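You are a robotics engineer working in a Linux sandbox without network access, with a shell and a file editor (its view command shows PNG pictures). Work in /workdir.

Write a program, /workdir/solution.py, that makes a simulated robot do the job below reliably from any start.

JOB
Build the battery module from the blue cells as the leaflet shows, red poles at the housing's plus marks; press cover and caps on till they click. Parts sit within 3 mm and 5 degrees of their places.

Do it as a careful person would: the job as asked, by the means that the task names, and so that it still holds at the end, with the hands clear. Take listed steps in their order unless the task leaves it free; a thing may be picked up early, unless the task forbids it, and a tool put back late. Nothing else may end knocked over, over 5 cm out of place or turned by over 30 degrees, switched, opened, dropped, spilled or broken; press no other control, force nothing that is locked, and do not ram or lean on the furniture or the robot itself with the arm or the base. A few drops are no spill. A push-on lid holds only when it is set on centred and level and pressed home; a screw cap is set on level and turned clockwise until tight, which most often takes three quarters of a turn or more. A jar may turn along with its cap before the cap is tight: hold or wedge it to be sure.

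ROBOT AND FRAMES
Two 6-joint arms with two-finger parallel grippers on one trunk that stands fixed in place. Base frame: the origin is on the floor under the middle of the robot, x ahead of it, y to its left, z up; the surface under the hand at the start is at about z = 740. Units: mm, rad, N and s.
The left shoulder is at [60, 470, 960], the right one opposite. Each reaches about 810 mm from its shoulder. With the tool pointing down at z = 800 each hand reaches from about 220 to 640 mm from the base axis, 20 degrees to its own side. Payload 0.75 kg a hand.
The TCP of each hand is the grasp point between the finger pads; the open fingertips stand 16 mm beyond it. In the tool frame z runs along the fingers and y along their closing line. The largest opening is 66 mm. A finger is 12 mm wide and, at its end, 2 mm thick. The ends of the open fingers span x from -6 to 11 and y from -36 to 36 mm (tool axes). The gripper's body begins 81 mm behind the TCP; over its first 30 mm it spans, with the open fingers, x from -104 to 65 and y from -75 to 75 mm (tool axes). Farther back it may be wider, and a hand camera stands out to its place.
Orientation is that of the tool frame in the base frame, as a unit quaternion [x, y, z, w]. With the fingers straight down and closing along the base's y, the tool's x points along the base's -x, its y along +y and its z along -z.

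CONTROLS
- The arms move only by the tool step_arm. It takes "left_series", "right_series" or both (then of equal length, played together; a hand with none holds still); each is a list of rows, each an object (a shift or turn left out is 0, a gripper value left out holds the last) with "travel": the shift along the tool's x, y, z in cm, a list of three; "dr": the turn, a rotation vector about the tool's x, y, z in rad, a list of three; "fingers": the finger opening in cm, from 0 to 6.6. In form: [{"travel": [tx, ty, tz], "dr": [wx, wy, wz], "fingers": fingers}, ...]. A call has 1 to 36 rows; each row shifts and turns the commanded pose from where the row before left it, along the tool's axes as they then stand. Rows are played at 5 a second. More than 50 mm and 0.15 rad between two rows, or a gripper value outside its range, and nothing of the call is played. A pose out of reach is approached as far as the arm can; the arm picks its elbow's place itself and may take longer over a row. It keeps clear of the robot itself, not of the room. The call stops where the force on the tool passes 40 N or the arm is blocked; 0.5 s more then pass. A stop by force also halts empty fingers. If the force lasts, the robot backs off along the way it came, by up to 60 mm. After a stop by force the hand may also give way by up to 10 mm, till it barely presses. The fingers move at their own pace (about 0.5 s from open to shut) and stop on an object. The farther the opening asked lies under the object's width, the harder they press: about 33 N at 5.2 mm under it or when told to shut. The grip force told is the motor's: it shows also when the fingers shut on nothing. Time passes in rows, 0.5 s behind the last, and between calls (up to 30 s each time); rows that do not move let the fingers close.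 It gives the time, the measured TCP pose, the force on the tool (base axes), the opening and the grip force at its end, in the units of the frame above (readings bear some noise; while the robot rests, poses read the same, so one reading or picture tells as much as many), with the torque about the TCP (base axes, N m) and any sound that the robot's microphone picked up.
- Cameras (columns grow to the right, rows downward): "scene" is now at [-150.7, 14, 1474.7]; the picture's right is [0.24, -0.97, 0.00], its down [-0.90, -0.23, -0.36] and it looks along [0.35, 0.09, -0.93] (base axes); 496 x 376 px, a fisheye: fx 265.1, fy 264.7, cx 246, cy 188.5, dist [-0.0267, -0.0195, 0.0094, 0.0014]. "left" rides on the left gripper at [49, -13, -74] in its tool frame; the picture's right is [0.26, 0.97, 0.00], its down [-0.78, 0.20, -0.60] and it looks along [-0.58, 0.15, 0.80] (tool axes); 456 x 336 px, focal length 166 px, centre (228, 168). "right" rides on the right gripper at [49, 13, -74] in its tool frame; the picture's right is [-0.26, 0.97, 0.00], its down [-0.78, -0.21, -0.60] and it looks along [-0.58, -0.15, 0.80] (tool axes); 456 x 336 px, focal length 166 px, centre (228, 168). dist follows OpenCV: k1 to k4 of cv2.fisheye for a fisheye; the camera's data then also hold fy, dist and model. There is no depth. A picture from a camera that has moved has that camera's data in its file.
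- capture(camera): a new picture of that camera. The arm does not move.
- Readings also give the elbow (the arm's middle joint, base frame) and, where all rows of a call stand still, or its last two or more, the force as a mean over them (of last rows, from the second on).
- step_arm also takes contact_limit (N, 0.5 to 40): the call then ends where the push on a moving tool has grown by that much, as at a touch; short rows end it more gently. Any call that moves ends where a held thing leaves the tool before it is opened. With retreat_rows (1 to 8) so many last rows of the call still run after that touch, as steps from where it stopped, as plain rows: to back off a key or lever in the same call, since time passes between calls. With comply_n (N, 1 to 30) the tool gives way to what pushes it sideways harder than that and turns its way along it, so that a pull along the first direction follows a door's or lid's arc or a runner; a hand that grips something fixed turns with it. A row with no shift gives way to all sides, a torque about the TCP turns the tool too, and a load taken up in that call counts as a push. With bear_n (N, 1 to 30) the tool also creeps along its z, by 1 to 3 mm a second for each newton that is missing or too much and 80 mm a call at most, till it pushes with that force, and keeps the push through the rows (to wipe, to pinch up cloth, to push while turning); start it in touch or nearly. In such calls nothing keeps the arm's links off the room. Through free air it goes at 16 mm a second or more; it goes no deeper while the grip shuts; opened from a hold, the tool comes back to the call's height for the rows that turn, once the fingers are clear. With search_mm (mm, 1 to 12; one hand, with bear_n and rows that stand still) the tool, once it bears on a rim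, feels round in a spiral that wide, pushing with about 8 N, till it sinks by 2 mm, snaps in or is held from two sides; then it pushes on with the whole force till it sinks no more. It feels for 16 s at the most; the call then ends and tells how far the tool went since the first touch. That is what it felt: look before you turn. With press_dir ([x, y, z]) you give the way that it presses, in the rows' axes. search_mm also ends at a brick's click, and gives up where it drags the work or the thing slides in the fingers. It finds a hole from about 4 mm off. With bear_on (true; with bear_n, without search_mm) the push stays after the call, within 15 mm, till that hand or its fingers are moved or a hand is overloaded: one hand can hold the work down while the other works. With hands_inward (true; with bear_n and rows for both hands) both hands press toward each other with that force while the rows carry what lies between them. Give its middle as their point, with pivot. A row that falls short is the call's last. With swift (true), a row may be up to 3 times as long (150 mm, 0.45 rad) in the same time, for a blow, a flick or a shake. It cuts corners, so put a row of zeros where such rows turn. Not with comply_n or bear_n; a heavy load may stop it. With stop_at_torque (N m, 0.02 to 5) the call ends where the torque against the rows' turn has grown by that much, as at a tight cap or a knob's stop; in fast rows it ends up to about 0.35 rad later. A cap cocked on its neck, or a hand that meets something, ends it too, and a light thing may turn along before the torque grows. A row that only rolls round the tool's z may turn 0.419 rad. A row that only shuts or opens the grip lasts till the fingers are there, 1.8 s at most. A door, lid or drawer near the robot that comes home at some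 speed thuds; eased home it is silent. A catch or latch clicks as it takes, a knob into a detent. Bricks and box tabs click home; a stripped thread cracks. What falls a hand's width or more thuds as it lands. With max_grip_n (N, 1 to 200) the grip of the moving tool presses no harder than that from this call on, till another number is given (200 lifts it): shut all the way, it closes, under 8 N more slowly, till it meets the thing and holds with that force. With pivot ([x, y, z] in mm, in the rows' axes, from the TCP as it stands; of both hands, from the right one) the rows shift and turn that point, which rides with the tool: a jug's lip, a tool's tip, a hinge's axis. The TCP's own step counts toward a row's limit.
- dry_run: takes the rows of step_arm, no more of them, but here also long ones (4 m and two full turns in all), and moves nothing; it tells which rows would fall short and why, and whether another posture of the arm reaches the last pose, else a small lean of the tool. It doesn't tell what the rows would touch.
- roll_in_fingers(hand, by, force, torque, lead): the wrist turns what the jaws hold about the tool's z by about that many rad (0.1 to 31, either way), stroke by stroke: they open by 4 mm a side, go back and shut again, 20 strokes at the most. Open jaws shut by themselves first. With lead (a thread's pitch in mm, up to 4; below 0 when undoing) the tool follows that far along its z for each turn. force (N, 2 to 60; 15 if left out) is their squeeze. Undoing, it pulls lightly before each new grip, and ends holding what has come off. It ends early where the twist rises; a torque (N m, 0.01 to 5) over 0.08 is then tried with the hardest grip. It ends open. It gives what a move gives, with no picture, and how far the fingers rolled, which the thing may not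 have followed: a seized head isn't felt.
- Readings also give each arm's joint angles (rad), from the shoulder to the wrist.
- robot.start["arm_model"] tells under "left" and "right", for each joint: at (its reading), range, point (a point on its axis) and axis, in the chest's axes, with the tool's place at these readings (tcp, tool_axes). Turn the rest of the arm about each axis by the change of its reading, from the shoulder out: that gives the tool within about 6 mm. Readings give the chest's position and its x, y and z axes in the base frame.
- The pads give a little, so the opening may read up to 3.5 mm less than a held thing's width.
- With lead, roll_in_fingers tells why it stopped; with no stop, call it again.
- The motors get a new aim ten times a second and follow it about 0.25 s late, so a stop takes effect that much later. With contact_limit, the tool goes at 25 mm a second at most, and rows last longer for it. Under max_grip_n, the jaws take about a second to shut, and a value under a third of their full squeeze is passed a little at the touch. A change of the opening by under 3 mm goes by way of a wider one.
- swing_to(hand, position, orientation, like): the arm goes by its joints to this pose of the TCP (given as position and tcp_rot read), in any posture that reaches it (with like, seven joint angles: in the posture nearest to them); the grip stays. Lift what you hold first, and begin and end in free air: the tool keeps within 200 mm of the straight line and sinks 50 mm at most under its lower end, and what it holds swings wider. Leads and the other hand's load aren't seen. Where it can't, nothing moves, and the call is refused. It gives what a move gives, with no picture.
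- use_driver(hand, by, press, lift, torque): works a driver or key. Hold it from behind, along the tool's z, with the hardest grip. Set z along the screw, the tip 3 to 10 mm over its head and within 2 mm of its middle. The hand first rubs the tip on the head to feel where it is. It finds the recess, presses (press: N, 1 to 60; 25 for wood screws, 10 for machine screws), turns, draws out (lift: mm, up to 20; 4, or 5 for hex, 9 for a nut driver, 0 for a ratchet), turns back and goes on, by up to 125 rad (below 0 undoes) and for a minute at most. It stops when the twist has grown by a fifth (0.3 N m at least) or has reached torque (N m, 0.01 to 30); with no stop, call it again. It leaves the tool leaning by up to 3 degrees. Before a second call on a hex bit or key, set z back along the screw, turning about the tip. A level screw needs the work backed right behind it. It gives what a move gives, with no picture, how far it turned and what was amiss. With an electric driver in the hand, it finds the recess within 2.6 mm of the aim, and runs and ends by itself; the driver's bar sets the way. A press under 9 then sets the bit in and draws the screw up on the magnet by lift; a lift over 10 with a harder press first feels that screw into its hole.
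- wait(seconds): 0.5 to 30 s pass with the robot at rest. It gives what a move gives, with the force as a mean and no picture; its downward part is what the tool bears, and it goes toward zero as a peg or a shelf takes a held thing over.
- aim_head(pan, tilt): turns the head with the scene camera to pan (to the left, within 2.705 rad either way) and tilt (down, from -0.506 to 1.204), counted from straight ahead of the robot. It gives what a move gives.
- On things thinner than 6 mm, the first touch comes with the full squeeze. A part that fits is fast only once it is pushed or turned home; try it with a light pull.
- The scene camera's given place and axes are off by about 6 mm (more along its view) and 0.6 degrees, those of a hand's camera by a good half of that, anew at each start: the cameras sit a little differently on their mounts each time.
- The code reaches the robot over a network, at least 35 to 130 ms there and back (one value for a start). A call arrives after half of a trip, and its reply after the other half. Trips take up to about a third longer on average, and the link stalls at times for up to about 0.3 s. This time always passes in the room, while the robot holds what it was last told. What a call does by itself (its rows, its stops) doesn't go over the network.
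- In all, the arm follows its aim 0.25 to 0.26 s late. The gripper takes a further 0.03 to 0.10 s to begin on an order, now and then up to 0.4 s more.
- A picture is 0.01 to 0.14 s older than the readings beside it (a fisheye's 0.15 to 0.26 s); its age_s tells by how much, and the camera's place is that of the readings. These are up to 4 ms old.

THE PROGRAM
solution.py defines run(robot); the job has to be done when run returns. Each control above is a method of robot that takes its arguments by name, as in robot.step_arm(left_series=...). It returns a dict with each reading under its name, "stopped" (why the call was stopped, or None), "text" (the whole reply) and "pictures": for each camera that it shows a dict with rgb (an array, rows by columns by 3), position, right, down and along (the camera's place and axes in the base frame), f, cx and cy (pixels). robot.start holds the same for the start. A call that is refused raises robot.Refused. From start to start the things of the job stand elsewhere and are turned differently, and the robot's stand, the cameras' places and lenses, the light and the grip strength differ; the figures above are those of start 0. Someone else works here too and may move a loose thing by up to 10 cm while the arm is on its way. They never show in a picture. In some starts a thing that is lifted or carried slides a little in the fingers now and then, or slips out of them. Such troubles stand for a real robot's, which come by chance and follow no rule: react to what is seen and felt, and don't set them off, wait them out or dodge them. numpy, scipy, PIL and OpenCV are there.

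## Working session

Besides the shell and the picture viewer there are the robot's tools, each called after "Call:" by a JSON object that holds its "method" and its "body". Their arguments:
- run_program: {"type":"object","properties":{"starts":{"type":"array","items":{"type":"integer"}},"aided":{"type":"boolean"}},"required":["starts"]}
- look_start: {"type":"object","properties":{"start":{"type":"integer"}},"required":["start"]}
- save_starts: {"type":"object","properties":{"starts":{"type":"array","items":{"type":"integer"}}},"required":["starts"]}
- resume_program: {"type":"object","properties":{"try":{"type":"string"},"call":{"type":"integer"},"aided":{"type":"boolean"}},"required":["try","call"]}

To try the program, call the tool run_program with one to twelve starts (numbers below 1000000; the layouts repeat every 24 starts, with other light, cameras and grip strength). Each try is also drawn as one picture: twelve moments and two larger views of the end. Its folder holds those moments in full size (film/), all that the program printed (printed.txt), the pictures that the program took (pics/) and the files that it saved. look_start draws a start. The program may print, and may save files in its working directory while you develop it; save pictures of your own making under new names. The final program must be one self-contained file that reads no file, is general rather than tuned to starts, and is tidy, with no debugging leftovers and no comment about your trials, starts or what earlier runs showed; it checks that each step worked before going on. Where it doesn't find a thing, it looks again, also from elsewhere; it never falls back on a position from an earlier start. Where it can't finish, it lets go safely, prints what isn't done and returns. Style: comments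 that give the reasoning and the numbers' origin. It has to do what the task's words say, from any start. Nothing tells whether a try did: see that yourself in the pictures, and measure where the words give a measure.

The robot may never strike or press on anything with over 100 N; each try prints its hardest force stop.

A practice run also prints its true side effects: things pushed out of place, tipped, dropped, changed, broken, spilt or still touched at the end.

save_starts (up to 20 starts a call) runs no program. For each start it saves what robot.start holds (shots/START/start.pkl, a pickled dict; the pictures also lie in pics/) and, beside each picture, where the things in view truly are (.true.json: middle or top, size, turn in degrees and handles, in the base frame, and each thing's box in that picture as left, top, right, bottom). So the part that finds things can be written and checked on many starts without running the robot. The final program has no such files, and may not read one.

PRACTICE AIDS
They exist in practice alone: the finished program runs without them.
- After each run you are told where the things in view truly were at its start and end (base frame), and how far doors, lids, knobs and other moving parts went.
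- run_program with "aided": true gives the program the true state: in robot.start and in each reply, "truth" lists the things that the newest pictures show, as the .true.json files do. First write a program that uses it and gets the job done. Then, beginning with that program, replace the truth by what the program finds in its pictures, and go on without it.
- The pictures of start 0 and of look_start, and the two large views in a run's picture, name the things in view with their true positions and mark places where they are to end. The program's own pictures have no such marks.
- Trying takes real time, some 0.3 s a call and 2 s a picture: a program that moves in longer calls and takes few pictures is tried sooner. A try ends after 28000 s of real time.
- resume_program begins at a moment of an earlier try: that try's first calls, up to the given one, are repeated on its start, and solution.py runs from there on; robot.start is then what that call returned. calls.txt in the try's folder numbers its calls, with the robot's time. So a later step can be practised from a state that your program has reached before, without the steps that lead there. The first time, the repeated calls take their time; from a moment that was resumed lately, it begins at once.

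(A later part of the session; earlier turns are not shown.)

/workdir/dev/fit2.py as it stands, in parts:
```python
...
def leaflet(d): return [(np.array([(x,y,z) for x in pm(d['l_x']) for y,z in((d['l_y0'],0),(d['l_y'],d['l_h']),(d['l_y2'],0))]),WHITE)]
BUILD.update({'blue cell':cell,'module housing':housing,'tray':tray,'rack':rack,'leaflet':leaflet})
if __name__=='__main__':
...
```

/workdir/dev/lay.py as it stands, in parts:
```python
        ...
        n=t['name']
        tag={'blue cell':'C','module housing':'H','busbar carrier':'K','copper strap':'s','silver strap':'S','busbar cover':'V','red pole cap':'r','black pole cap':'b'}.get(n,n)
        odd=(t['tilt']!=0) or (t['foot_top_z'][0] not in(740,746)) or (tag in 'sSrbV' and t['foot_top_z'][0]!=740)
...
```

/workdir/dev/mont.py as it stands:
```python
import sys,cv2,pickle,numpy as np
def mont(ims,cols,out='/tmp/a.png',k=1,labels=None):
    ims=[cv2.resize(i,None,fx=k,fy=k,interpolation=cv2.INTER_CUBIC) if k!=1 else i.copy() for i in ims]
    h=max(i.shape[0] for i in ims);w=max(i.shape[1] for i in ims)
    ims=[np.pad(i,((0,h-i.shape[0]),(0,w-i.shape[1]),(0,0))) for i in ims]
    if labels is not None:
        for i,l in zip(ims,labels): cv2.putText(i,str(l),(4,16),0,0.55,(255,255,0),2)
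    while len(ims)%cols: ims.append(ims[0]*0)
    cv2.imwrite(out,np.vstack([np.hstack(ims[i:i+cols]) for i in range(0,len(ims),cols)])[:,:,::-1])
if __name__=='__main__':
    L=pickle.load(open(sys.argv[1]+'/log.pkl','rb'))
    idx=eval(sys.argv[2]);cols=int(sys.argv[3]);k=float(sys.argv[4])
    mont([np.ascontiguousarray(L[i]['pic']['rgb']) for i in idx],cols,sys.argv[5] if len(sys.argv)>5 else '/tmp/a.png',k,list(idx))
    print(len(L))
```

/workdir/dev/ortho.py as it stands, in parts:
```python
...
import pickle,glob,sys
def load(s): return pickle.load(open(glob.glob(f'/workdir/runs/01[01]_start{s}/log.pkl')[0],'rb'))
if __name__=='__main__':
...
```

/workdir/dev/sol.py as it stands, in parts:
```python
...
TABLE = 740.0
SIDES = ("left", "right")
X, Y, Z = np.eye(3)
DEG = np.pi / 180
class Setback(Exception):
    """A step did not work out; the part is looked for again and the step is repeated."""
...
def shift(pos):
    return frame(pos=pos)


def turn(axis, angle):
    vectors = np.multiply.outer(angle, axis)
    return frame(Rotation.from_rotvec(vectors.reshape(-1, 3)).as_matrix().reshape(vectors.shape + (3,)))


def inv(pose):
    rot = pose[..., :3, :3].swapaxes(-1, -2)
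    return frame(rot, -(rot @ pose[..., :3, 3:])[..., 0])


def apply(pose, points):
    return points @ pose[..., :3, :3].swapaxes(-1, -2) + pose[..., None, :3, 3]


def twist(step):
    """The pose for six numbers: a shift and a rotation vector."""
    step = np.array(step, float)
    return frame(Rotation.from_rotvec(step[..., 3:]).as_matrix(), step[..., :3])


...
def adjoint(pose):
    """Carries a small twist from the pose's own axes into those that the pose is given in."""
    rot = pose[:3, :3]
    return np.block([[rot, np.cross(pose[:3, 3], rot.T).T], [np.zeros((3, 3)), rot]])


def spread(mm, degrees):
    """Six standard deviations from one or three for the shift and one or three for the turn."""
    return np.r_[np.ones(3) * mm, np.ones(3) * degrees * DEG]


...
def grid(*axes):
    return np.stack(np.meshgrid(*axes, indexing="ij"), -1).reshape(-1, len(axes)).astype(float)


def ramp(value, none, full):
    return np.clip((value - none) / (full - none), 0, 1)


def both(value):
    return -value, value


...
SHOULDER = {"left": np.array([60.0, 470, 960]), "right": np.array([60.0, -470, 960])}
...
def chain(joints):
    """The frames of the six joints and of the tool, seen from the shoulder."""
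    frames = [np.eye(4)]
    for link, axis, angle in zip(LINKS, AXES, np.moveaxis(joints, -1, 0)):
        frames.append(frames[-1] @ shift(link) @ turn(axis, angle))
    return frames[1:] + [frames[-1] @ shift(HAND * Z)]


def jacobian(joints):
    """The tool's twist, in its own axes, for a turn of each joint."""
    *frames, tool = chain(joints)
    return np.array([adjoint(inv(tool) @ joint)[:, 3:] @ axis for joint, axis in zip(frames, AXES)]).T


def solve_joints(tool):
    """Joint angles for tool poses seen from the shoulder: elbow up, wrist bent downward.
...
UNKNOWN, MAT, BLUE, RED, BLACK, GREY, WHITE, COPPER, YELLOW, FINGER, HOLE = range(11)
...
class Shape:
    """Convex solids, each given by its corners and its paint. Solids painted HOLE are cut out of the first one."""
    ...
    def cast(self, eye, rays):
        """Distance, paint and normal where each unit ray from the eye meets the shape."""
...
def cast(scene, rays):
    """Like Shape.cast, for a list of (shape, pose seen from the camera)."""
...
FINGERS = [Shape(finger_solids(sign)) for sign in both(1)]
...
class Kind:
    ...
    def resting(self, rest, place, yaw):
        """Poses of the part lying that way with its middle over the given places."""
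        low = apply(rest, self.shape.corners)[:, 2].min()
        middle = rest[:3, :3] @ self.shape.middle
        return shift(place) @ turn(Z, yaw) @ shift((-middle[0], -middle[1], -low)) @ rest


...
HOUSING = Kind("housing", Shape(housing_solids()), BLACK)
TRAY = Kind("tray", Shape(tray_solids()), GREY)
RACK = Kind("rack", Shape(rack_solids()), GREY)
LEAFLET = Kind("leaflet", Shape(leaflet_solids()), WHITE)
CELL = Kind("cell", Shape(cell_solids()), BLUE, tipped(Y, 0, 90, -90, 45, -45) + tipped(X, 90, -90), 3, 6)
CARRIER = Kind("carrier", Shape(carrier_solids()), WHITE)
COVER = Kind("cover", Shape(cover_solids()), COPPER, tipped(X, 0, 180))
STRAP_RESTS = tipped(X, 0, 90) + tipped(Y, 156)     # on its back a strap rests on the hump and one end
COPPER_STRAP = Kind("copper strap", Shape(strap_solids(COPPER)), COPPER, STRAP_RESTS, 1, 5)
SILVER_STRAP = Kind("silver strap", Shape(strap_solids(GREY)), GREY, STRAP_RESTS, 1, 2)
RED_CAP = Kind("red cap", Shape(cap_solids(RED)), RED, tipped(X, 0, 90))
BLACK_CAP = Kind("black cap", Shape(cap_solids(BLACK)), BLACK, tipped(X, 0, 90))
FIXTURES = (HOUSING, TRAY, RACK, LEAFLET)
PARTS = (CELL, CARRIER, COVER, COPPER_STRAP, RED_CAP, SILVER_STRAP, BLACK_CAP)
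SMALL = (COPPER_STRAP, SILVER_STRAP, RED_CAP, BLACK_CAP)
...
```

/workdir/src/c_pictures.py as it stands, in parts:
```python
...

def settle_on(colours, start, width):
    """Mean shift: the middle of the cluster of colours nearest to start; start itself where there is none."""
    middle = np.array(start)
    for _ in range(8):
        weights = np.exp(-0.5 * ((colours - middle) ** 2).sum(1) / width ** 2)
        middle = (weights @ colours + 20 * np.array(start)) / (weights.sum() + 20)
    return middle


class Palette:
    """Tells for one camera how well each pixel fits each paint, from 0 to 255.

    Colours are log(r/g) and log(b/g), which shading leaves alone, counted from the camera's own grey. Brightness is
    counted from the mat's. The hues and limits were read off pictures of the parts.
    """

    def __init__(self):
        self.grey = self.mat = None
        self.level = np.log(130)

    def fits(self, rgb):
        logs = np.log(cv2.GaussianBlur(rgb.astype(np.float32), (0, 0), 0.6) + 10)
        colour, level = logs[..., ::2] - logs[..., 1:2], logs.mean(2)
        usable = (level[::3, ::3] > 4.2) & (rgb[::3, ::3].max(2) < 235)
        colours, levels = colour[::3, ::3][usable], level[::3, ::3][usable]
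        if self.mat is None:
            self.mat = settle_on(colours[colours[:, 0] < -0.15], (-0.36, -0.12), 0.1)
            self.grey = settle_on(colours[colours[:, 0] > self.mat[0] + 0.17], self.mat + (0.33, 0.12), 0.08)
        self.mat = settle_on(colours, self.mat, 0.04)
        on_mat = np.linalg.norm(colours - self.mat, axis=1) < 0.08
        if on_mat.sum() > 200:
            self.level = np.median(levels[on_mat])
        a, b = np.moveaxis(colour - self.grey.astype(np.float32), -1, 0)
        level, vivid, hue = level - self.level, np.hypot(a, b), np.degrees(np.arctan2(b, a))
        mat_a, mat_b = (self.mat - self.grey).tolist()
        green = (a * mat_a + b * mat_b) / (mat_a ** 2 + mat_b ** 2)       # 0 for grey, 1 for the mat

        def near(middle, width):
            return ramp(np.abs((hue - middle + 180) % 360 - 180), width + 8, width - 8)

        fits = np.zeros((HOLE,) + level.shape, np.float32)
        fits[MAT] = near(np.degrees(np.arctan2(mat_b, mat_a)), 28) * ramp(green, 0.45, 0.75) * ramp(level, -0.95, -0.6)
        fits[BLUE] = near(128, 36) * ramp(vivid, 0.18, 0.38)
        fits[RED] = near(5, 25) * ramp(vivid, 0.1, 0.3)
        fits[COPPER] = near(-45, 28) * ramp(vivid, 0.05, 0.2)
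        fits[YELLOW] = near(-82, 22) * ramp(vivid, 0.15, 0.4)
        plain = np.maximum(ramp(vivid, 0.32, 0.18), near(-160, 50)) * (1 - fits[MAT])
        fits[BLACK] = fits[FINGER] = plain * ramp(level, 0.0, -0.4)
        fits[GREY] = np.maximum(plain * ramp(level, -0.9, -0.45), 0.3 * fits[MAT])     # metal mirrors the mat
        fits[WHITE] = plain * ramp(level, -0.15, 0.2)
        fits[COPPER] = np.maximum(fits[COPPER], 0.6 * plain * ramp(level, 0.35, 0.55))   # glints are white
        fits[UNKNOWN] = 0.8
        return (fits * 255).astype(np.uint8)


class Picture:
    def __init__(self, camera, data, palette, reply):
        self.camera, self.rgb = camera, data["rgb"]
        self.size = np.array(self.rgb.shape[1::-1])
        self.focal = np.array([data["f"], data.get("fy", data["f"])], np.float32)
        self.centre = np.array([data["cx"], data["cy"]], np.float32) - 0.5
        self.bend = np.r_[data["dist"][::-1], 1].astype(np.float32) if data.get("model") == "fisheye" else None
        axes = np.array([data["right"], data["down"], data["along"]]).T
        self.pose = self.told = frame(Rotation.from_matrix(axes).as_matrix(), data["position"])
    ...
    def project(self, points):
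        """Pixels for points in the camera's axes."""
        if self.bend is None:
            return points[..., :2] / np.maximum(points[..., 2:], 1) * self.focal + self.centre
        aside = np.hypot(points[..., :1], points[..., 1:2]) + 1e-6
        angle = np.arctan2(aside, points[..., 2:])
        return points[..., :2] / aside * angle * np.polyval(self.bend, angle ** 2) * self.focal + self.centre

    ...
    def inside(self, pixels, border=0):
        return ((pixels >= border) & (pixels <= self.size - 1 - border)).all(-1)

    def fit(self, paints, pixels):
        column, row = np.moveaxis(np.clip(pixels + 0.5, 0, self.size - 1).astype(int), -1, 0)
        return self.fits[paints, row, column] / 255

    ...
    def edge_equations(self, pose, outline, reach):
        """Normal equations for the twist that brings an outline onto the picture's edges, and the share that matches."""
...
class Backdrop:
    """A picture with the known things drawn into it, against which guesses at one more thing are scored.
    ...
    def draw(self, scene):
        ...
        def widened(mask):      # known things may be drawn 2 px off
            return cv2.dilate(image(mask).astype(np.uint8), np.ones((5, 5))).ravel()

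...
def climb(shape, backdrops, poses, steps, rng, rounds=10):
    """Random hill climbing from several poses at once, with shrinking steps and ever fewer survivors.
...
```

View /tmp/a.png

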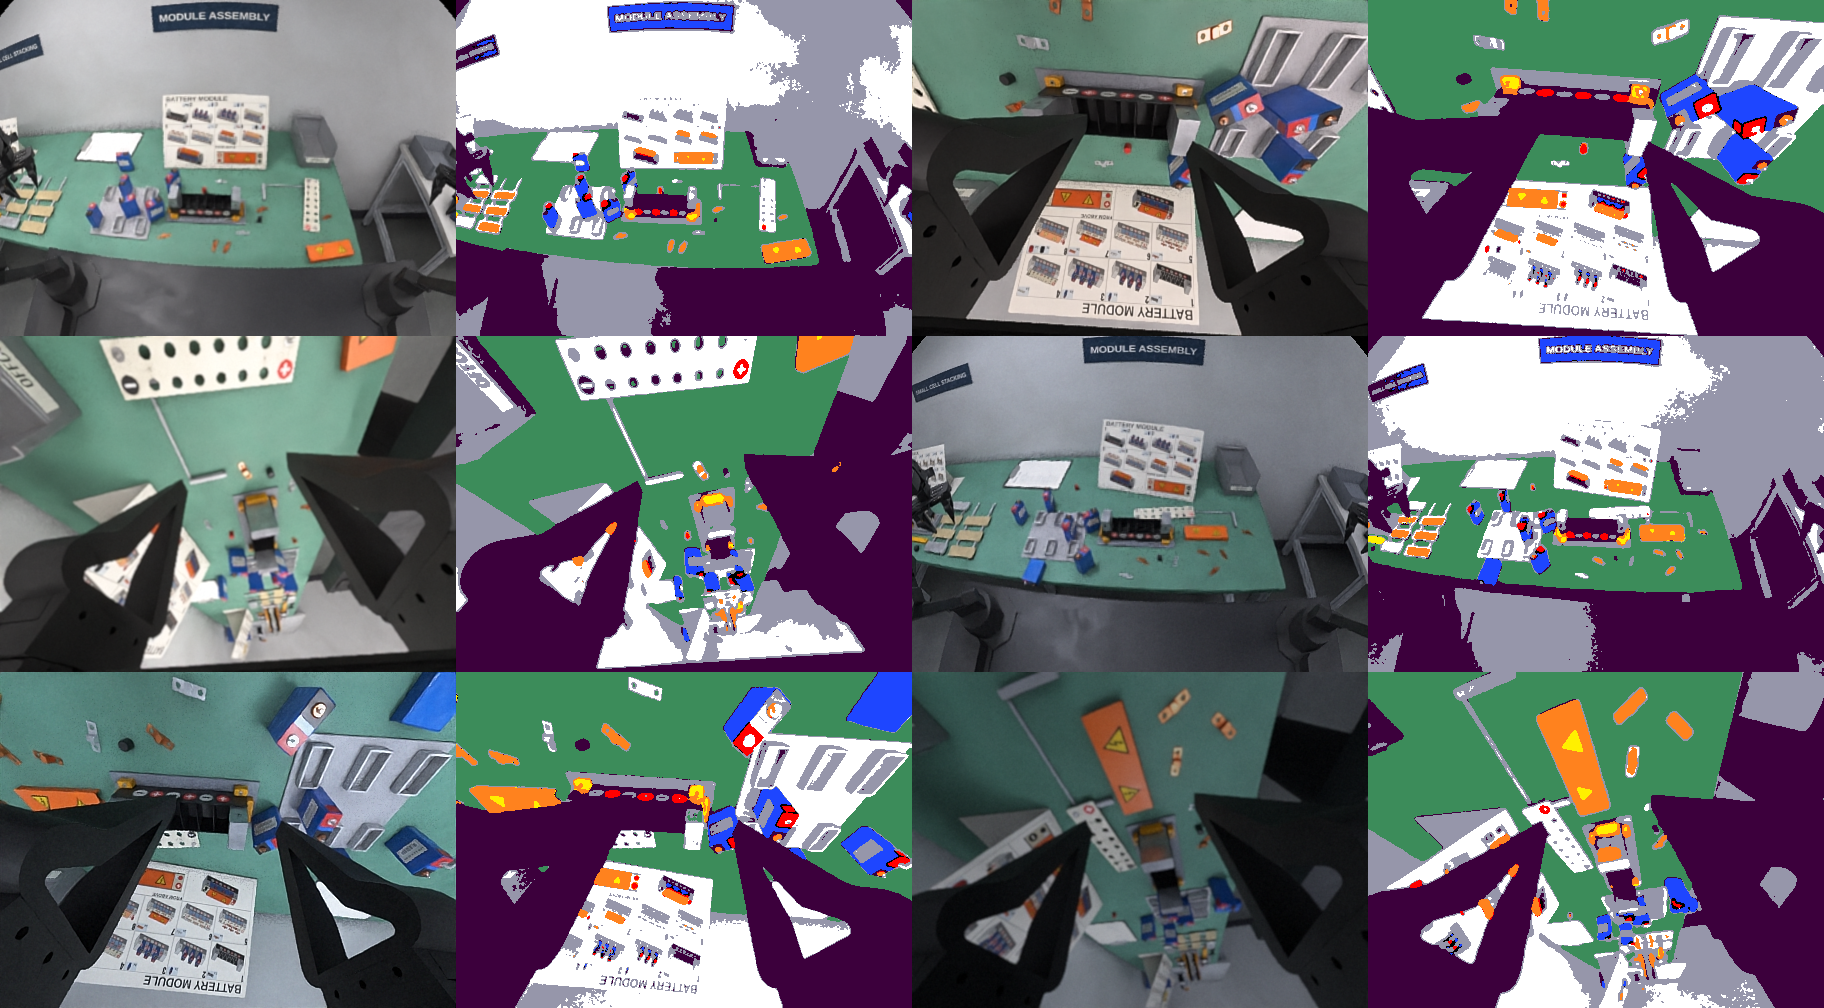

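```bash
cd /workdir/src; python3 - <<'E'
s=open('c_pictures.py').read()
a=s.index('def settle_on');b=s.index('class Picture:')
s=s[:a]+'''class Palette:
    """Tells for one camera how well each pixel fits each paint, from 0 to 255.

    Colours are log(r/g) and log(b/g), which shading leaves alone. The mat serves as the reference for the camera's
    colour cast and exposure. The hues and limits were read off pictures of the parts.
    """
    MAT_COLOUR = np.array([-0.32, -0.12], np.float32)

    def __init__(self):
        self.mat, self.level = self.MAT_COLOUR, np.log(130)

    def follow_mat(self, colours, levels):
        """Moves the reference to the nearest cluster of colours; it stays where the picture shows little mat."""
        last = self.mat
        for width in (0.1, 0.1, 0.08, 0.06, 0.05, 0.04, 0.04):
            weights = np.exp(-0.5 * ((colours - self.mat) ** 2).sum(1) / width ** 2)
            self.mat = (weights @ colours + 50 * last) / (weights.sum() + 50)
        if (weights > 0.2).sum() > 200:
            self.level = np.median(levels[weights > 0.2])

    def fits(self, rgb):
        logs = np.log(cv2.GaussianBlur(rgb.astype(np.float32), (0, 0), 0.6) + 10)
        colour, level = logs[..., ::2] - logs[..., 1:2], logs.mean(2)
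        greenish = ((level > 4) & (colour[..., 0] < self.mat[0] + 0.17))[::3, ::3]
        self.follow_mat(colour[::3, ::3][greenish], level[::3, ::3][greenish])
        colour, level = colour - self.mat + self.MAT_COLOUR, level - self.level
        vivid, hue = np.hypot(colour[..., 0], colour[..., 1]), np.degrees(np.arctan2(colour[..., 1], colour[..., 0]))

        def near(middle, width):
            return ramp(np.abs((hue - middle + 180) % 360 - 180), width + 8, width - 8)

        fits = np.zeros((HOLE,) + level.shape, np.float32)
        fits[MAT] = near(-160, 28) * ramp(vivid, 0.155, 0.26) * ramp(level, -0.95, -0.6)
        fits[BLUE] = near(128, 36) * ramp(vivid, 0.18, 0.38)
        fits[RED] = near(5, 25) * ramp(vivid, 0.1, 0.3)
        fits[COPPER] = near(-45, 28) * ramp(vivid, 0.05, 0.2)
        fits[YELLOW] = near(-82, 22) * ramp(vivid, 0.15, 0.4)
        plain = np.maximum(ramp(vivid, 0.32, 0.18), near(-160, 50)) * (1 - fits[MAT])
        fits[BLACK] = fits[FINGER] = plain * (0.3 + 0.7 * ramp(level, 0, -0.4))          # glare lightens black
        fits[GREY] = np.maximum(plain * ramp(level, -0.9, -0.45), 0.3 * fits[MAT])       # metal mirrors the mat
        fits[WHITE] = plain * ramp(level, -0.15, 0.2)
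        fits[COPPER] = np.maximum(fits[COPPER], 0.6 * plain * ramp(level, 0.35, 0.55))   # glints are white
        fits[UNKNOWN] = 0.8
        return (fits * 255).astype(np.uint8)


'''+s[b:]
open('c_pictures.py','w').write(s)
E
cat > d_world.py <<'E'


# ---------------------------------------------------------------------------------------------------- what is known where

MOUNTS = {side: shift((48.6, -sign * 12.85, -73.8)) @ turn(Z, sign * 165.165 * DEG) @ turn(Y, 36.63 * DEG)
          @ turn(Z, -np.pi / 2) for side, sign in zip(SIDES, (1, -1))}      # the hand cameras as the task gives them

# An arm's 24 errors: the zero of each joint, the place of its base, a lasting twist of the tool, and a drifting one for
# whatever changes with posture and load. Their sizes were measured by comparing readings with pictures.
DRIFT = spread(0.7, 0.15)
ARM_DOUBT = np.r_[np.array([1.2, 0.6, 0.6, 3, 3, 4]) * DEG, spread((5, 5, 2.5), 0.35), spread((1, 1, 2), 0.35), DRIFT]
CAMERA_DOUBT = {"left": ARM_DOUBT, "right": ARM_DOUBT, "scene": spread((5, 5, 9), 0.6)}
CAMERA_SLOTS = {"left": np.arange(24), "right": np.arange(24, 48), "scene": np.arange(48, 54)}
MOST_THINGS = 24


@dataclass(eq=False)
class Thing:
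    kind: Kind
    pose: np.ndarray            # in the base frame; while held, in the tool's
    slots: np.ndarray           # its rows in the filter
    hand: str = None
    built_in: bool = False

    @property
    def middle(self):
        return apply(self.pose, self.kind.shape.middle[None])[0]


class Relief:
    """The height of everything on the table, on a 1 mm grid."""
    CORNER, SIZE = np.array([100, -800]), np.array([900, 1600])
    RADII = np.array([0, 2, 4, 8, 16, 32], np.uint8)

    def __init__(self, things):
        self.heights = np.zeros(self.SIZE, np.uint8)
        for thing in things:
            shape = thing.kind.shape
            for corners, planes in zip(shape.solids, shape.planes):
                self.add_solid(apply(thing.pose, corners), planes @ inv(thing.pose))
        self.widened = None

    def add_solid(self, corners, planes):
        low = np.clip(np.floor(corners[:, :2].min(0)).astype(int) - self.CORNER, 0, self.SIZE - 1)
        high = np.clip(np.ceil(corners[:, :2].max(0)).astype(int) - self.CORNER + 1, low + 1, self.SIZE)
        patch = self.heights[low[0]:high[0], low[1]:high[1]]
        mask = np.zeros_like(patch)
        outline = cv2.convexHull(np.round(corners[:, :2] - self.CORNER - low)[:, ::-1].astype(np.int32))
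        cv2.fillConvexPoly(mask, outline, 1)
        x, y = np.ogrid[low[0]:high[0], low[1]:high[1]]
        top = np.full(patch.shape, corners[:, 2].max())
        for a, b, c, d in planes[planes[:, 2] > 0.25]:
            top = np.minimum(top, -(a * (x + self.CORNER[0]) + b * (y + self.CORNER[1]) + d) / c)
        np.maximum(patch, np.clip(top - TABLE + 0.5, 0, 255).astype(np.uint8) * mask, out=patch)

    def cells(self, points):
        index = np.clip(points[..., :2] + (0.5 - self.CORNER), 0, self.SIZE - 1).astype(int)
        return index[..., 0], index[..., 1]

    def height(self, points):
        return TABLE + self.heights[self.cells(points)]

    def around(self, points):
        """The greatest height within each of RADII."""
        if self.widened is None:
            self.widened = np.stack([cv2.dilate(self.heights, cv2.getStructuringElement(
                cv2.MORPH_ELLIPSE if radius < 10 else cv2.MORPH_RECT, (2 * radius + 1,) * 2))
                for radius in self.RADII.tolist()], -1)
        return self.widened[self.cells(points)]

    def clearance(self, points):
        """About how far each point is from anything, up to 32 mm; below 0 inside."""
        above = (points[..., 2:] - TABLE).astype(np.float32) - self.around(points)
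        return np.minimum(above, self.RADII).max(-1)


class World:
    """The things on the table and the errors of arms and cameras, with their joint covariance."""

    def __init__(self):
        self.things, self.mat = [], None
        self.mounts = dict(MOUNTS)
        self.errors = {camera: np.zeros(len(slots)) for camera, slots in CAMERA_SLOTS.items()}
        self.seen_at = {side: np.zeros(6) for side in SIDES}
        self.covariance = np.zeros((54 + 6 * MOST_THINGS,) * 2)
        self.rng = np.random.default_rng(0)
        self.doubt_cameras()

    # ---- bookkeeping

    def reset(self, slots, doubt):
        self.covariance[slots], self.covariance[:, slots] = 0, 0
        self.covariance[slots, slots] = doubt ** 2

    def doubt_cameras(self):
        for camera, slots in CAMERA_SLOTS.items():
            self.reset(slots, CAMERA_DOUBT[camera])

    def doubt(self, thing, doubt, afresh=True):
        """Sets or widens the uncertainty of a thing; doubt is about its middle, in the axes its pose is given in."""
        if afresh:
            self.reset(thing.slots, np.zeros(6))
        carry = adjoint(inv(thing.pose) @ shift(thing.middle)) * doubt
        self.covariance[np.ix_(thing.slots, thing.slots)] += carry @ carry.T

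    def doubt_loose(self, thing):
        """The uncertainty of a thing just found. One that lies flat on the mat has its height and tilt from the mat."""
        flat = (thing.kind in FIXTURES or thing.kind not in (CELL, CARRIER) and thing.pose[2, 2] > 0.99999
                and abs(thing.pose[2, 3] - TABLE) < 0.1)
        self.doubt(thing, spread((6, 6, 0.2), (0.1, 0.1, 6)) if flat else spread(4, 5))

    def add(self, kind, pose):
        taken = {thing.slots[0] for thing in self.things}
        first = next(slot for slot in range(54, len(self.covariance), 6) if slot not in taken)
        thing = Thing(kind, pose, np.arange(first, first + 6))
        self.things.append(thing)
        self.doubt_loose(thing)
        return thing

    def all_of(self, kind):
        return [thing for thing in self.things if thing.kind is kind]

    def relief(self, *without):
        return Relief([thing for thing in self.things if not thing.hand and thing not in without])

    # ---- the arms as they truly are

    def ends(self, side):
        errors = self.errors[side]
        return shift(SHOULDER[side]) @ twist(errors[6:12]), twist(errors[12:18] + errors[18:])

    def tool(self, side, joints):
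        base, tip = self.ends(side)
        return base @ chain(joints + self.errors[side][:6])[-1] @ tip

    def joints(self, side, tool):
        """What the joints have to read for the tool truly to be at these poses."""
        base, tip = self.ends(side)
        joints = solve_joints(inv(base) @ tool @ inv(tip)) - self.errors[side][:6]
        return (joints + np.pi) % (2 * np.pi) - np.pi

    def place_camera(self, picture):
        """Updates the picture's pose. Returns how its errors move the camera, as twists in the camera's axes."""
        side = picture.camera
        if side == "scene":
            picture.pose = picture.told @ twist(self.errors[side])
            return np.eye(6)
        tool = self.tool(side, picture.joints)
        picture.pose = tool @ self.mounts[side]
        return adjoint(inv(self.mounts[side])) @ np.c_[
            jacobian(picture.joints + self.errors[side][:6]), adjoint(inv(tool) @ self.ends(side)[0]), np.eye(6), np.eye(6)]

    # ---- fitting to pictures

    def seen_from(self, picture, thing):
        return inv(self.mounts[thing.hand] if thing.hand else picture.pose) @ thing.pose

    def scene(self, picture, things=None):
        """The things, the mat and the camera's own fingers, posed as the camera sees them."""
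        scene = [(thing.kind.shape, self.seen_from(picture, thing))
                 for thing in (self.things if things is None else things)]
        scene.append((self.mat, inv(picture.pose)))
        return scene + (self.fingers(picture) if picture.camera in SIDES else [])

    def fingers(self, picture):
        return [(shape, inv(self.mounts[picture.camera]) @ shift(sign * picture.gap / 2 * Y))
                for shape, sign in zip(FINGERS, both(1))]

    def backdrop(self, picture, without=None, around=None):
        return Backdrop(picture, self.scene(picture, [thing for thing in self.things if thing is not without]), around)

    def fit_mount(self, pictures):
        """Finds where a hand camera sits from the outline of its fingers: a grid search, then an edge fit."""
        mount = self.mounts[pictures[0].camera] = self.mounts[pictures[0].camera].copy()

        def blades():
            for picture in pictures:
                scene = self.fingers(picture)
                for index, (_, pose) in enumerate(scene):
                    points, across, paints = picture.outline(scene, index)
                    tip = (paints[0] != paints[1]) & (points[:, 2] > -15)
                    yield picture, pose, (points[tip], across[tip], paints[:, tip])

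        offsets, contrast = grid(np.arange(-9, 10), np.arange(-9, 10), np.arange(-12, 13, 2)), 0
        for picture, pose, (points, across, paints) in blades():
            light = cv2.GaussianBlur(np.log(picture.rgb.max(2) + np.float32(20)), (0, 0), 1.2)
            outward = 1.5 * across * np.where(paints[0] == FINGER, 1, -1)[:, None]
            pixels = picture.project(apply(pose, points) - (offsets @ mount[:3, :3])[:, None])
            outer, inner = (cv2.remap(light, (pixels + step).astype(np.float32), None, cv2.INTER_LINEAR)
                            for step in (outward, -outward))
            contrast = contrast + np.clip(outer - inner, -0.3, 0.4).sum(1)
        mount[:3, 3] += offsets[contrast.argmax()]
        for reach in (3, 2, 2):
            equations = [picture.edge_equations(pose, outline, reach) for picture, pose, outline in blades()]
            mount[:3, 3] -= np.linalg.solve(sum(e[0] for e in equations)[:3, :3], sum(e[1] for e in equations)[:3])

    def aim_roughly(self, picture, covariance):
        """The twist of the camera, drawn from its covariance, under which the known things' paints fit best."""
        rays = picture.rays(grid(np.arange(1, picture.size[0], 3), np.arange(1, picture.size[1], 3)))
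        depth, paint, _ = cast(self.scene(picture), rays)
        paints = paint.reshape(-1, len(range(1, picture.size[1], 3))).astype(np.uint8)
        fingers = cv2.resize((paints.T == FINGER).astype(np.float32), tuple(picture.size))
        border = cv2.morphologyEx(np.where(np.isin(paints, (UNKNOWN, FINGER)), MAT, paints), cv2.MORPH_GRADIENT,
                                  np.ones((5, 5))).ravel() > 0
        chosen = self.rng.permutation(np.flatnonzero(border & ~np.isin(paint, (UNKNOWN, FINGER))))[:900]
        if len(chosen) < 100:
            return np.zeros(6)
        points, paint = rays[chosen] * depth[chosen, None], paint[chosen]
        best, root = np.zeros((1, 6)), np.linalg.cholesky(covariance)
        for count, scale, blur in ((2500, 1.4, 4), (600, 0.4, 3), (600, 0.25, 2), (400, 0.12, 1), (400, 0.06, 1)):
            soft = np.array([cv2.GaussianBlur(fit * (1 - fingers) + 140 * fingers, (0, 0), blur) for fit in picture.fits])
            steps = np.r_[best, np.resize(best, (count, 6)) + scale * self.rng.normal(size=(count, 6)) @ root.T]
            pixels = picture.project(apply(inv(twist(steps)).astype(np.float32), points.astype(np.float32)))
            column, row = np.moveaxis(np.clip(pixels + 0.5, 0, picture.size - 1).astype(int), -1, 0)
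            score = np.where(picture.inside(pixels), soft[paint, row, column], 140).mean(1)
            best = steps[np.argsort(0.1 * (np.linalg.solve(root, steps.T) ** 2).sum(0) - score)[:12]]
        return best[0]

    def drift(self, picture):
        """The drifting error fades into a new one as the joints move, over about 1 rad."""
        side = picture.camera
        kept = 0.98 * np.exp(-np.linalg.norm(picture.joints - self.seen_at[side]))
        slots, self.seen_at[side] = CAMERA_SLOTS[side][18:], picture.joints
        self.errors[side][18:] *= kept
        self.covariance[slots] *= kept
        self.covariance[:, slots] *= kept
        self.covariance[slots, slots] += (1 - kept ** 2) * DRIFT ** 2

    def observe(self, picture, without=()):
        """One update of the filter: the edges of all known things are drawn onto those of the picture.

        Returns for each thing in view the share of its edges that the picture bears out.
        """
        camera, own = picture.camera, CAMERA_SLOTS[picture.camera]
        if camera in SIDES:
            self.drift(picture)
        things = [thing for thing in self.things if thing not in without]
        errors, poses = self.errors[camera], [thing.pose for thing in things]
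        change, prior = np.zeros(len(self.covariance)), self.covariance
        moves = self.place_camera(picture)
        vague = moves @ prior[np.ix_(own, own)] @ moves.T
        if camera in SIDES and np.sqrt(np.trace(vague[3:, 3:])) > 0.8 * DEG:
            change[own] = prior[np.ix_(own, own)] @ moves.T @ np.linalg.solve(vague, self.aim_roughly(picture, vague))
        # Neighbouring edge points err alike, and the shapes are not exact: no single picture pins a thing down better
        # than to 0.15 mm and 0.15 degrees.
        floor = np.diag(spread(0.15, 0.15) ** -2)
        for turn_number, reach in enumerate((5, 4, 3, 2, 2)):
            self.errors[camera] = errors + change[own]
            for thing, pose in zip(things, poses):
                thing.pose = pose @ twist(change[thing.slots])
            moves = self.place_camera(picture)
            scene = self.scene(picture, things)
            if turn_number in (0, 2):
                outlines = [picture.outline(scene, index) for index in range(len(things))]
            weight, pull, agreement = np.zeros_like(prior), np.zeros_like(change), {}
            for thing, (_, pose), outline in zip(things, scene, outlines):
                if len(outline[0]) < 8:
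                    continue
                matrix, vector, agreement[thing] = picture.edge_equations(pose, outline, reach)
                if reach < 4 and agreement[thing] < 0.25:
                    continue
                soften = floor @ np.linalg.inv(floor + matrix)
                rows = np.zeros((6, len(prior)))
                rows[:, thing.slots] = np.eye(6)
                if not thing.hand:
                    rows[:, own] = -adjoint(inv(pose)) @ moves
                weight += rows.T @ soften @ matrix @ rows
                pull += rows.T @ soften @ vector
            posterior = np.linalg.solve(np.eye(len(prior)) + prior @ weight, prior)
            change = posterior @ (pull + weight @ change)
        self.covariance = (posterior + posterior.T) / 2
        self.errors[camera] = errors
        for name, slots in CAMERA_SLOTS.items():
            self.errors[name] = self.errors[name] + change[slots]
        for thing in self.things:
            thing.pose = (poses[things.index(thing)] if thing in things else thing.pose) @ twist(change[thing.slots])
        self.place_camera(picture)
        return agreement

    # ---- finding things

    def find_mat(self, picture):
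        """Outlines the mat in a scene picture and notes where it shows bare."""
        places = grid(np.arange(100, 1000, 4), np.arange(-800, 800, 4), [TABLE])
        pixels = picture.project(apply(inv(picture.pose), places))
        self.bare = ((picture.fit(MAT, pixels) > 0.5) & picture.inside(pixels)).reshape(225, 400).astype(np.uint8)
        wide = cv2.morphologyEx(self.bare, cv2.MORPH_OPEN, np.ones((5, 5))).ravel() > 0
        if wide.sum() < 5000:
            raise Setback("the mat is not in view")
        outline = cv2.approxPolyDP(cv2.convexHull(places[wide, :2].astype(np.float32)), 8, True)[:, 0]
        self.mat = Shape([(np.array([(x, y, z) for x, y in outline for z in (TABLE - 5, TABLE - 0.3)]), MAT)])

    def on_mat(self, points, border=0):
        sides = self.mat.planes[0][np.abs(self.mat.planes[0][:, 2]) < 0.5]
        return (points[..., :2] @ sides[:, :2].T + sides[:, 3] < -border).all(-1)

    def best_pose(self, kind, backdrops, place, rests, support):
        """Tries a kind of thing near a place, lying in each given way. Returns the pose, its gain and its area."""
        shape, count = kind.shape, 240
        jitter = np.r_[np.ones(2) * (3 + 0.2 * shape.radius), 0]
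        seeds = np.concatenate([kind.resting(rest, (*place[:2], support) + jitter * self.rng.normal(size=(count, 3)),
                                             np.linspace(0, 2 * np.pi, count)) for rest in rests])
        return climb(shape, backdrops, seeds, np.r_[0.6 * jitter, 0, 0, 12 * DEG], self.rng)

    def polish(self, kind, backdrops, pose, gain, area):
        """Lets a part tilt and rise as well, and tries it turned over about each of its axes."""
        shape, middle = kind.shape, shift(kind.shape.middle)
        if kind in (CELL, CARRIER):
            axes = (X, Y, Z) if kind is CELL else (Z,)
            starts = pose @ middle @ np.array([np.eye(4)] + [turn(axis, np.pi) for axis in axes]) @ inv(middle)
            for steps in (spread(5, 9), spread(2.5, 4)):
                pose, gain, area = climb(shape, backdrops, np.repeat(starts, 3, 0), steps, self.rng)
                starts = pose[None]
            return pose, gain, area
        free = climb(shape, backdrops, pose[None].repeat(4, 0), spread(3, 10), self.rng)
        return free if free[1] > gain + 0.12 * area else (pose, gain, area)

    def find(self, kind, backdrops, near=None, unusual=False):
        """Looks in the pictures for one more thing of a kind, and adds it to the world and the backdrops.

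        Places are ranked by how much of the kind's paint all pictures show there; the best few are tried in full.
        """
        relief = self.relief()
        xs, ys = np.arange(180, 860, 4), np.arange(-660, 680, 4)
        if near is not None:
            xs, ys = (np.arange(c - near[1], c + near[1], 3) for c in near[0][:2])
        places = grid(xs, ys, [0])
        support = relief.height(places) if kind in SMALL else np.full(len(places), TABLE)
        size = min(kind.shape.radius / 4, 16) / (xs[1] - xs[0])
        votes = []
        for level in {CELL: (14, 50), HOUSING: (30,)}.get(kind, (np.clip(kind.shape.middle[2], 4, 12),)):
            places[:, 2] = support + level
            gains = weights = 0
            for backdrop in backdrops:
                gain, density = backdrop.gain(apply(backdrop.view, places).astype(np.float32), kind.paint)
                gains, weights = gains + np.maximum(gain, -0.3) * np.sqrt(density), weights + np.sqrt(density)
            vote = (gains / (weights + 0.2)).reshape(len(xs), len(ys))
            # Paint that goes on beyond the size of the part belongs to something else.
            votes.append(cv2.GaussianBlur(vote, (0, 0), size) - cv2.GaussianBlur(vote, (0, 0), 4 * size).clip(0))
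        votes = np.where(self.on_mat(places, -10), np.max(votes, 0).ravel(), -1)
        best, reach = None, 0.7 * kind.shape.radius + 8
        for _ in range(4):
            place = places[votes.argmax()]
            if votes.max() < -0.12:
                break
            votes[np.linalg.norm(places - place, axis=1) < reach] = -1
            sights = np.array([backdrop.gain(apply(backdrop.view, place + 10 * Z[None]), kind.paint)[1][0]
                               for backdrop in backdrops])
            views = [backdrops[index] for index in np.argsort(-sights)[:6] if sights[index] > 0]
            if not views:
                continue
            floor = relief.height(place + grid(*[(-4, 0, 4)] * 2, [0])).min() if kind in SMALL else TABLE
            found = self.best_pose(kind, views, place, kind.rests if unusual else kind.rests[:kind.usual],
                                   floor + 6 * (kind is HOUSING))
            pose, gain, area = found if kind in FIXTURES else self.polish(kind, views, *found)
            quality = gain / (area + 30)
            if best is None or quality > best[0]:
                best = quality, pose
            if quality > 0.4:
                break
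        if best is None or best[0] < 0.1:
            return None
        thing = self.add(kind, best[1])
        thing.quality = best[0]
        for backdrop in backdrops:
            backdrop.draw([(kind.shape, backdrop.view @ thing.pose)])
        return thing

    def find_station(self, picture):
        """Finds mat and housing in a scene picture, then the fixtures that stand round the housing."""
        self.find_mat(picture)
        backdrop = self.backdrop(picture)
        housing = self.find(HOUSING, [backdrop])
        if not housing:
            raise Setback("the housing is not in view")
        for kind, place, doubt in ((TRAY, (-305, -20), spread((12, 12, 0), (0, 0, 2))),
                                   (RACK, (300, 95), spread((4, 4, 0), (0, 0, 1))),
                                   (LEAFLET, (20, 290), spread((45, 45, 0), (0, 0, 10)))):
            steps = twist(doubt * self.rng.normal(size=(400, 6)))
            seeds = housing.pose @ shift((*place, -6)) @ steps
            thing = self.add(kind, climb(kind.shape, [backdrop], seeds, doubt / 2, self.rng)[0])
            backdrop.draw([(kind.shape, backdrop.view @ thing.pose)])
        self.observe(picture)

    def find_parts(self, pictures, kinds=PARTS, unusual=False):
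        """Looks in the pictures for all parts that are still missing."""
        backdrops = [self.backdrop(picture) for picture in pictures]
        for kind in kinds:
            while len(self.all_of(kind)) < kind.count and self.find(kind, backdrops, unusual=unusual):
                pass

    def take_stock(self, pictures):
        """From a first round of pictures: the cameras' mounts, the arms' errors and the parts."""
        for side in SIDES:
            self.fit_mount([picture for picture in pictures if picture.camera == side][:5])
        for picture in pictures[1:]:
            self.observe(picture)
        for picture in pictures:
            self.place_camera(picture)
        self.find_parts(pictures)
        # The same pictures again, now with the parts in them; what they told before must not count twice.
        self.doubt_cameras()
        for side in SIDES:
            self.covariance[np.ix_(CAMERA_SLOTS[side], CAMERA_SLOTS[side])] /= 9
        for thing in self.things:
            self.doubt_loose(thing)
        for picture in pictures:
            self.observe(picture)
E
cat *.py > ../dev/sol.py; cd ../dev; cat > tsurvey.py <<'E'
import time,sys,pickle,glob
from sol import *
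import sol
from mont import mont
np.set_printoptions(precision=2,suppress=True,linewidth=170)
def load(s): return pickle.load(open(glob.glob(f'/workdir/runs/01[01]_start{s}/log.pkl')[0],'rb'))
NAME={'blue cell':CELL,'module housing':HOUSING,'busbar carrier':CARRIER,'copper strap':COPPER_STRAP,'silver strap':SILVER_STRAP,'busbar cover':COVER,'red pole cap':RED_CAP,'black pole cap':BLACK_CAP,'module leaflet':LEAFLET}
def truths(L):
    T=[]
    for l in L:
        for t in l['truth']:
            if t['name'] in NAME and not any(t['name']==u['name'] and np.linalg.norm(np.subtract(t['centre'],u['centre']))<4 for u in T): T.append(t)
    return T
def overlay(w,p,k=2):
    im=cv2.resize(p.rgb,None,fx=k,fy=k,interpolation=cv2.INTER_CUBIC);sc=w.scene(p)
    for i in range(len(sc)):
        if sc[i][0] is w.mat: continue
        P=p.outline(sc,i)[0]
        for u in p.project(apply(sc[i][1],P)): cv2.circle(im,tuple(np.round(((u+.5)*k-.5)*4).astype(int)),3,(255,255,0),-1,cv2.LINE_AA,2)
    return im
def compare(w,T,verbose=False):
    pairs=[];out=[]
    for th in w.things:
        c=[t for t in T if NAME[t['name']] is th.kind]
        if not c:
            if th.kind not in FIXTURES: out.append(f'EXTRA {th.kind.name} {th.middle.round()} q{th.quality:.2f}')
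            continue
        t=min(c,key=lambda t:np.linalg.norm(t['centre']-th.middle))
        if np.linalg.norm(t['centre']-th.middle)>28: out.append(f'EXTRA {th.kind.name} {th.middle.round()} q{getattr(th,"quality",0):.2f}')
        else: pairs.append((th,t))
    out+=[f"MISS {t['name']} {t['centre']}" for t in T if not any(t is u for _,u in pairs)]
    A=np.array([th.middle for th,t in pairs if th.kind is not LEAFLET]);B=np.array([t['centre'] for th,t in pairs if th.kind is not LEAFLET])
    R=Rotation.align_vectors(B-B.mean(0),A-A.mean(0))[0];g=R.as_rotvec()/DEG;E=[]
    for th,t in pairs:
        e=R.apply(th.middle-A.mean(0))+B.mean(0)-t['centre'];M=R.as_matrix()@th.pose[:3,:3]
        tilt=np.degrees(np.arccos(np.clip(M[2,2],-1,1)));dy=0
        if t['tilt']<20 and 'cap' not in t['name']:
            per=180 if th.kind in(COPPER_STRAP,SILVER_STRAP,COVER) else 360
            dy=(np.degrees(np.arctan2(M[1,0],M[0,0]))-t['yaw']+per/2)%per-per/2
        if th.kind is not LEAFLET: E.append(np.linalg.norm(e))
        if verbose or np.linalg.norm(e)>(8 if th.kind is LEAFLET else 2.5) or abs(dy)>3 or abs(tilt-t['tilt'])>2.5: out.append(f"{th.kind.name} {t['centre']} e{e.round(1)} yaw{dy:.1f} tilt{tilt:.1f}/{t['tilt']} q{getattr(th,'quality',0):.2f}")
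    return f'n={len(w.things)-4} gauge {(A-B).mean(0).round(1)} {g.round(1)} med {np.median(E):.1f} minq {min(getattr(t,"quality",1) for t in w.things):.2f}',out
def survey(s,idx=None):
    L=load(s);P={c:Palette() for c in('scene','left','right')}
    ps=[Picture(l['cam'],l['pic'],P[l['cam']],l['r']) for i,l in enumerate(L) if idx is None or i in idx]
    w=World();w.find_station(ps[0]);w.take_stock(ps)
    return w,ps,truths(L)
if __name__=='__main__':
    for s in eval(sys.argv[1]):
        t=time.time();w,ps,T=survey(s);a,out=compare(w,T,len(sys.argv)>2)
        print(s,'%.0fs'%(time.time()-t),a,*['\n    '+o for o in out],flush=True)
        pickle.dump([(th.kind.name,th.pose) for th in w.things]+[w.bare,w.mat.solids[0],w.errors],open(f'/tmp/w{s}.pkl','wb'))
        if len(sys.argv)>2: mont([overlay(w,ps[i]) for i in eval(sys.argv[2])],3,k=.65)
E
export OMP_NUM_THREADS=1; python3 -m cProfile -o /tmp/p.prof tsurvey.py "[61]" "(0,1,3,4,6,8,10,12,17)"; python3 -c "
import pstats;pstats.Stats('/tmp/p.prof').sort_stats('cumtime').print_stats(28)" | cut -c1-130 | tail -32
```

```text
61 17s n=17 gauge [-5.5 -3.7  3.3] [-0.  -0.4 -0. ] med 2.8 minq 0.31 
    EXTRA copper strap [ 700. -103.  778.] q0.86 
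    EXTRA copper strap [695. -30. 777.] q0.95 
    EXTRA copper strap [702. -66. 793.] q0.81 
    EXTRA silver strap [576. 675. 745.] q0.75 
    MISS copper strap [372.0, 120.0, 745.0] 
    MISS copper strap [393.0, -311.0, 745.0] 
    MISS copper strap [406.0, -409.0, 745.0] 
    MISS silver strap [323.0, -201.0, 745.0] 
    housing [484.0, -1.0, 793.0] e[ 0.1  1.9 -0.8] yaw0.3 tilt0.8/0 q0.46 
    leaflet [777.0, 48.0, 873.0] e[3.1 1.5 3.4] yaw0.0 tilt0.2/0 q0.00 
    cell [540.0, 146.0, 783.0] e[  5.6 -14.6 -12.1] yaw0.0 tilt86.0/47 q0.60 
    cell [342.0, 115.0, 759.0] e[-0.9  1.5  1.1] yaw0.0 tilt92.2/90 q0.88 
    cell [316.0, 249.0, 791.0] e[-1.7  1.3  0.4] yaw-0.6 tilt0.9/0 q0.58 
    cell [460.0, 333.0, 797.0] e[-1.2  1.9  2.3] yaw0.0 tilt1.0/0 q0.58 
    cell [535.0, 305.0, 797.0] e[-1.5  1.9  3.8] yaw-0.1 tilt0.7/0 q0.41 
    cell [535.0, 390.0, 797.0] e[-1.1  1.3  3.1] yaw0.3 tilt1.2/0 q0.31 
    carrier [566.0, -319.0, 761.0] e[0.7 0.5 2.6] yaw0.4 tilt1.5/0 q0.77 
    cover [483.0, -252.0, 748.0] e[ 1.   0.7 -2.1] yaw-0.3 tilt0.4/0 q0.93 
    copper strap [340.0, 25.0, 745.0] e[-0.9 -0.6 -3.9] yaw-0.2 tilt0.4/0 q0.69 
    copper strap [326.0, -463.0, 745.0] e[-0.3  1.7  2.9] yaw3.7 tilt16.5/0 q0.60 
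    red cap [576.0, 42.0, 750.0] e[0.8 1.1 2.6] yaw0.0 tilt4.2/0 q0.65 
    silver strap [396.0, -245.0, 745.0] e[0.2 0.4 0.3] yaw-0.0 tilt1.0/0 q0.93 
    black cap [398.0, -66.0, 750.0] e[-1.   1.  -0.3] yaw0.0 tilt2.3/0 q0.58

   ncalls  tottime  percall  cumtime  percall filename:lineno(function)
    381/1    0.005    0.000   19.117   19.117 {built-in method builtins.exec}
        1    0.001    0.001   19.117   19.117 tsurvey.py:1(<module>)
        1    0.000    0.000   17.370   17.370 tsurvey.py:43(survey)
        1    0.003    0.003   16.646   16.646 /workdir/dev/sol.py:982(take_stock)
        1    0.001    0.001    9.447    9.447 /workdir/dev/sol.py:975(find_parts)
       18    0.088    0.005    8.889    0.494 /workdir/dev/sol.py:908(find)
       38    0.168    0.004    6.561    0.173 /workdir/dev/sol.py:819(observe)
       48    0.051    0.001    5.776    0.120 /workdir/dev/sol.py:572(climb)
     2267    0.023    0.000    5.773    0.003 {built-in method builtins.sum}
     1008    0.003    0.000    5.604    0.006 /workdir/dev/sol.py:577(score)
     6300    0.014    0.000    5.589    0.001 /workdir/dev/sol.py:578(<genexpr>)
     5292    1.538    0.000    5.569    0.001 /workdir/dev/sol.py:559(score)
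     6111    1.971    0.000    4.008    0.001 /workdir/dev/sol.py:546(gain)
       19    0.002    0.000    3.216    0.169 /workdir/dev/sol.py:887(best_pose)
     2823    0.705    0.000    3.207    0.001 /workdir/dev/sol.py:224(cast)
     1235    0.204    0.000    3.032    0.002 /workdir/dev/sol.py:451(outline)
    16295    2.536    0.000    2.578    0.000 /workdir/dev/sol.py:427(project)
    13228    1.871    0.000    2.474    0.000 /workdir/dev/sol.py:198(cast)
       18    0.001    0.000    2.458    0.137 /workdir/dev/sol.py:895(polish)
        6    0.263    0.044    2.256    0.376 /workdir/dev/sol.py:787(aim_roughly)
      347    0.182    0.001    1.561    0.004 /workdir/dev/sol.py:533(draw)
    12765    1.241    0.000    1.248    0.000 /workdir/dev/sol.py:47(apply)
     1247    0.068    0.000    0.960    0.001 /workdir/dev/sol.py:497(edge_equations)
    471/4    0.003    0.000    0.918    0.230 <frozen importlib._bootstrap>:1349(_find_and_load)
    470/4    0.002    0.000    0.918    0.229 <frozen importlib._bootstrap>:1304(_find_and_load_unlocked)
    450/4    0.001    0.000    0.917    0.229 <frozen importlib._bootstrap>:911(_load_unlocked)
    365/4    0.001    0.000    0.917    0.229 <frozen importlib._bootstrap_external>:1017(exec_module)
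  1108/10    0.002    0.000    0.916    0.092 <frozen importlib._bootstrap>:480(_call_with_frames_removed)
```

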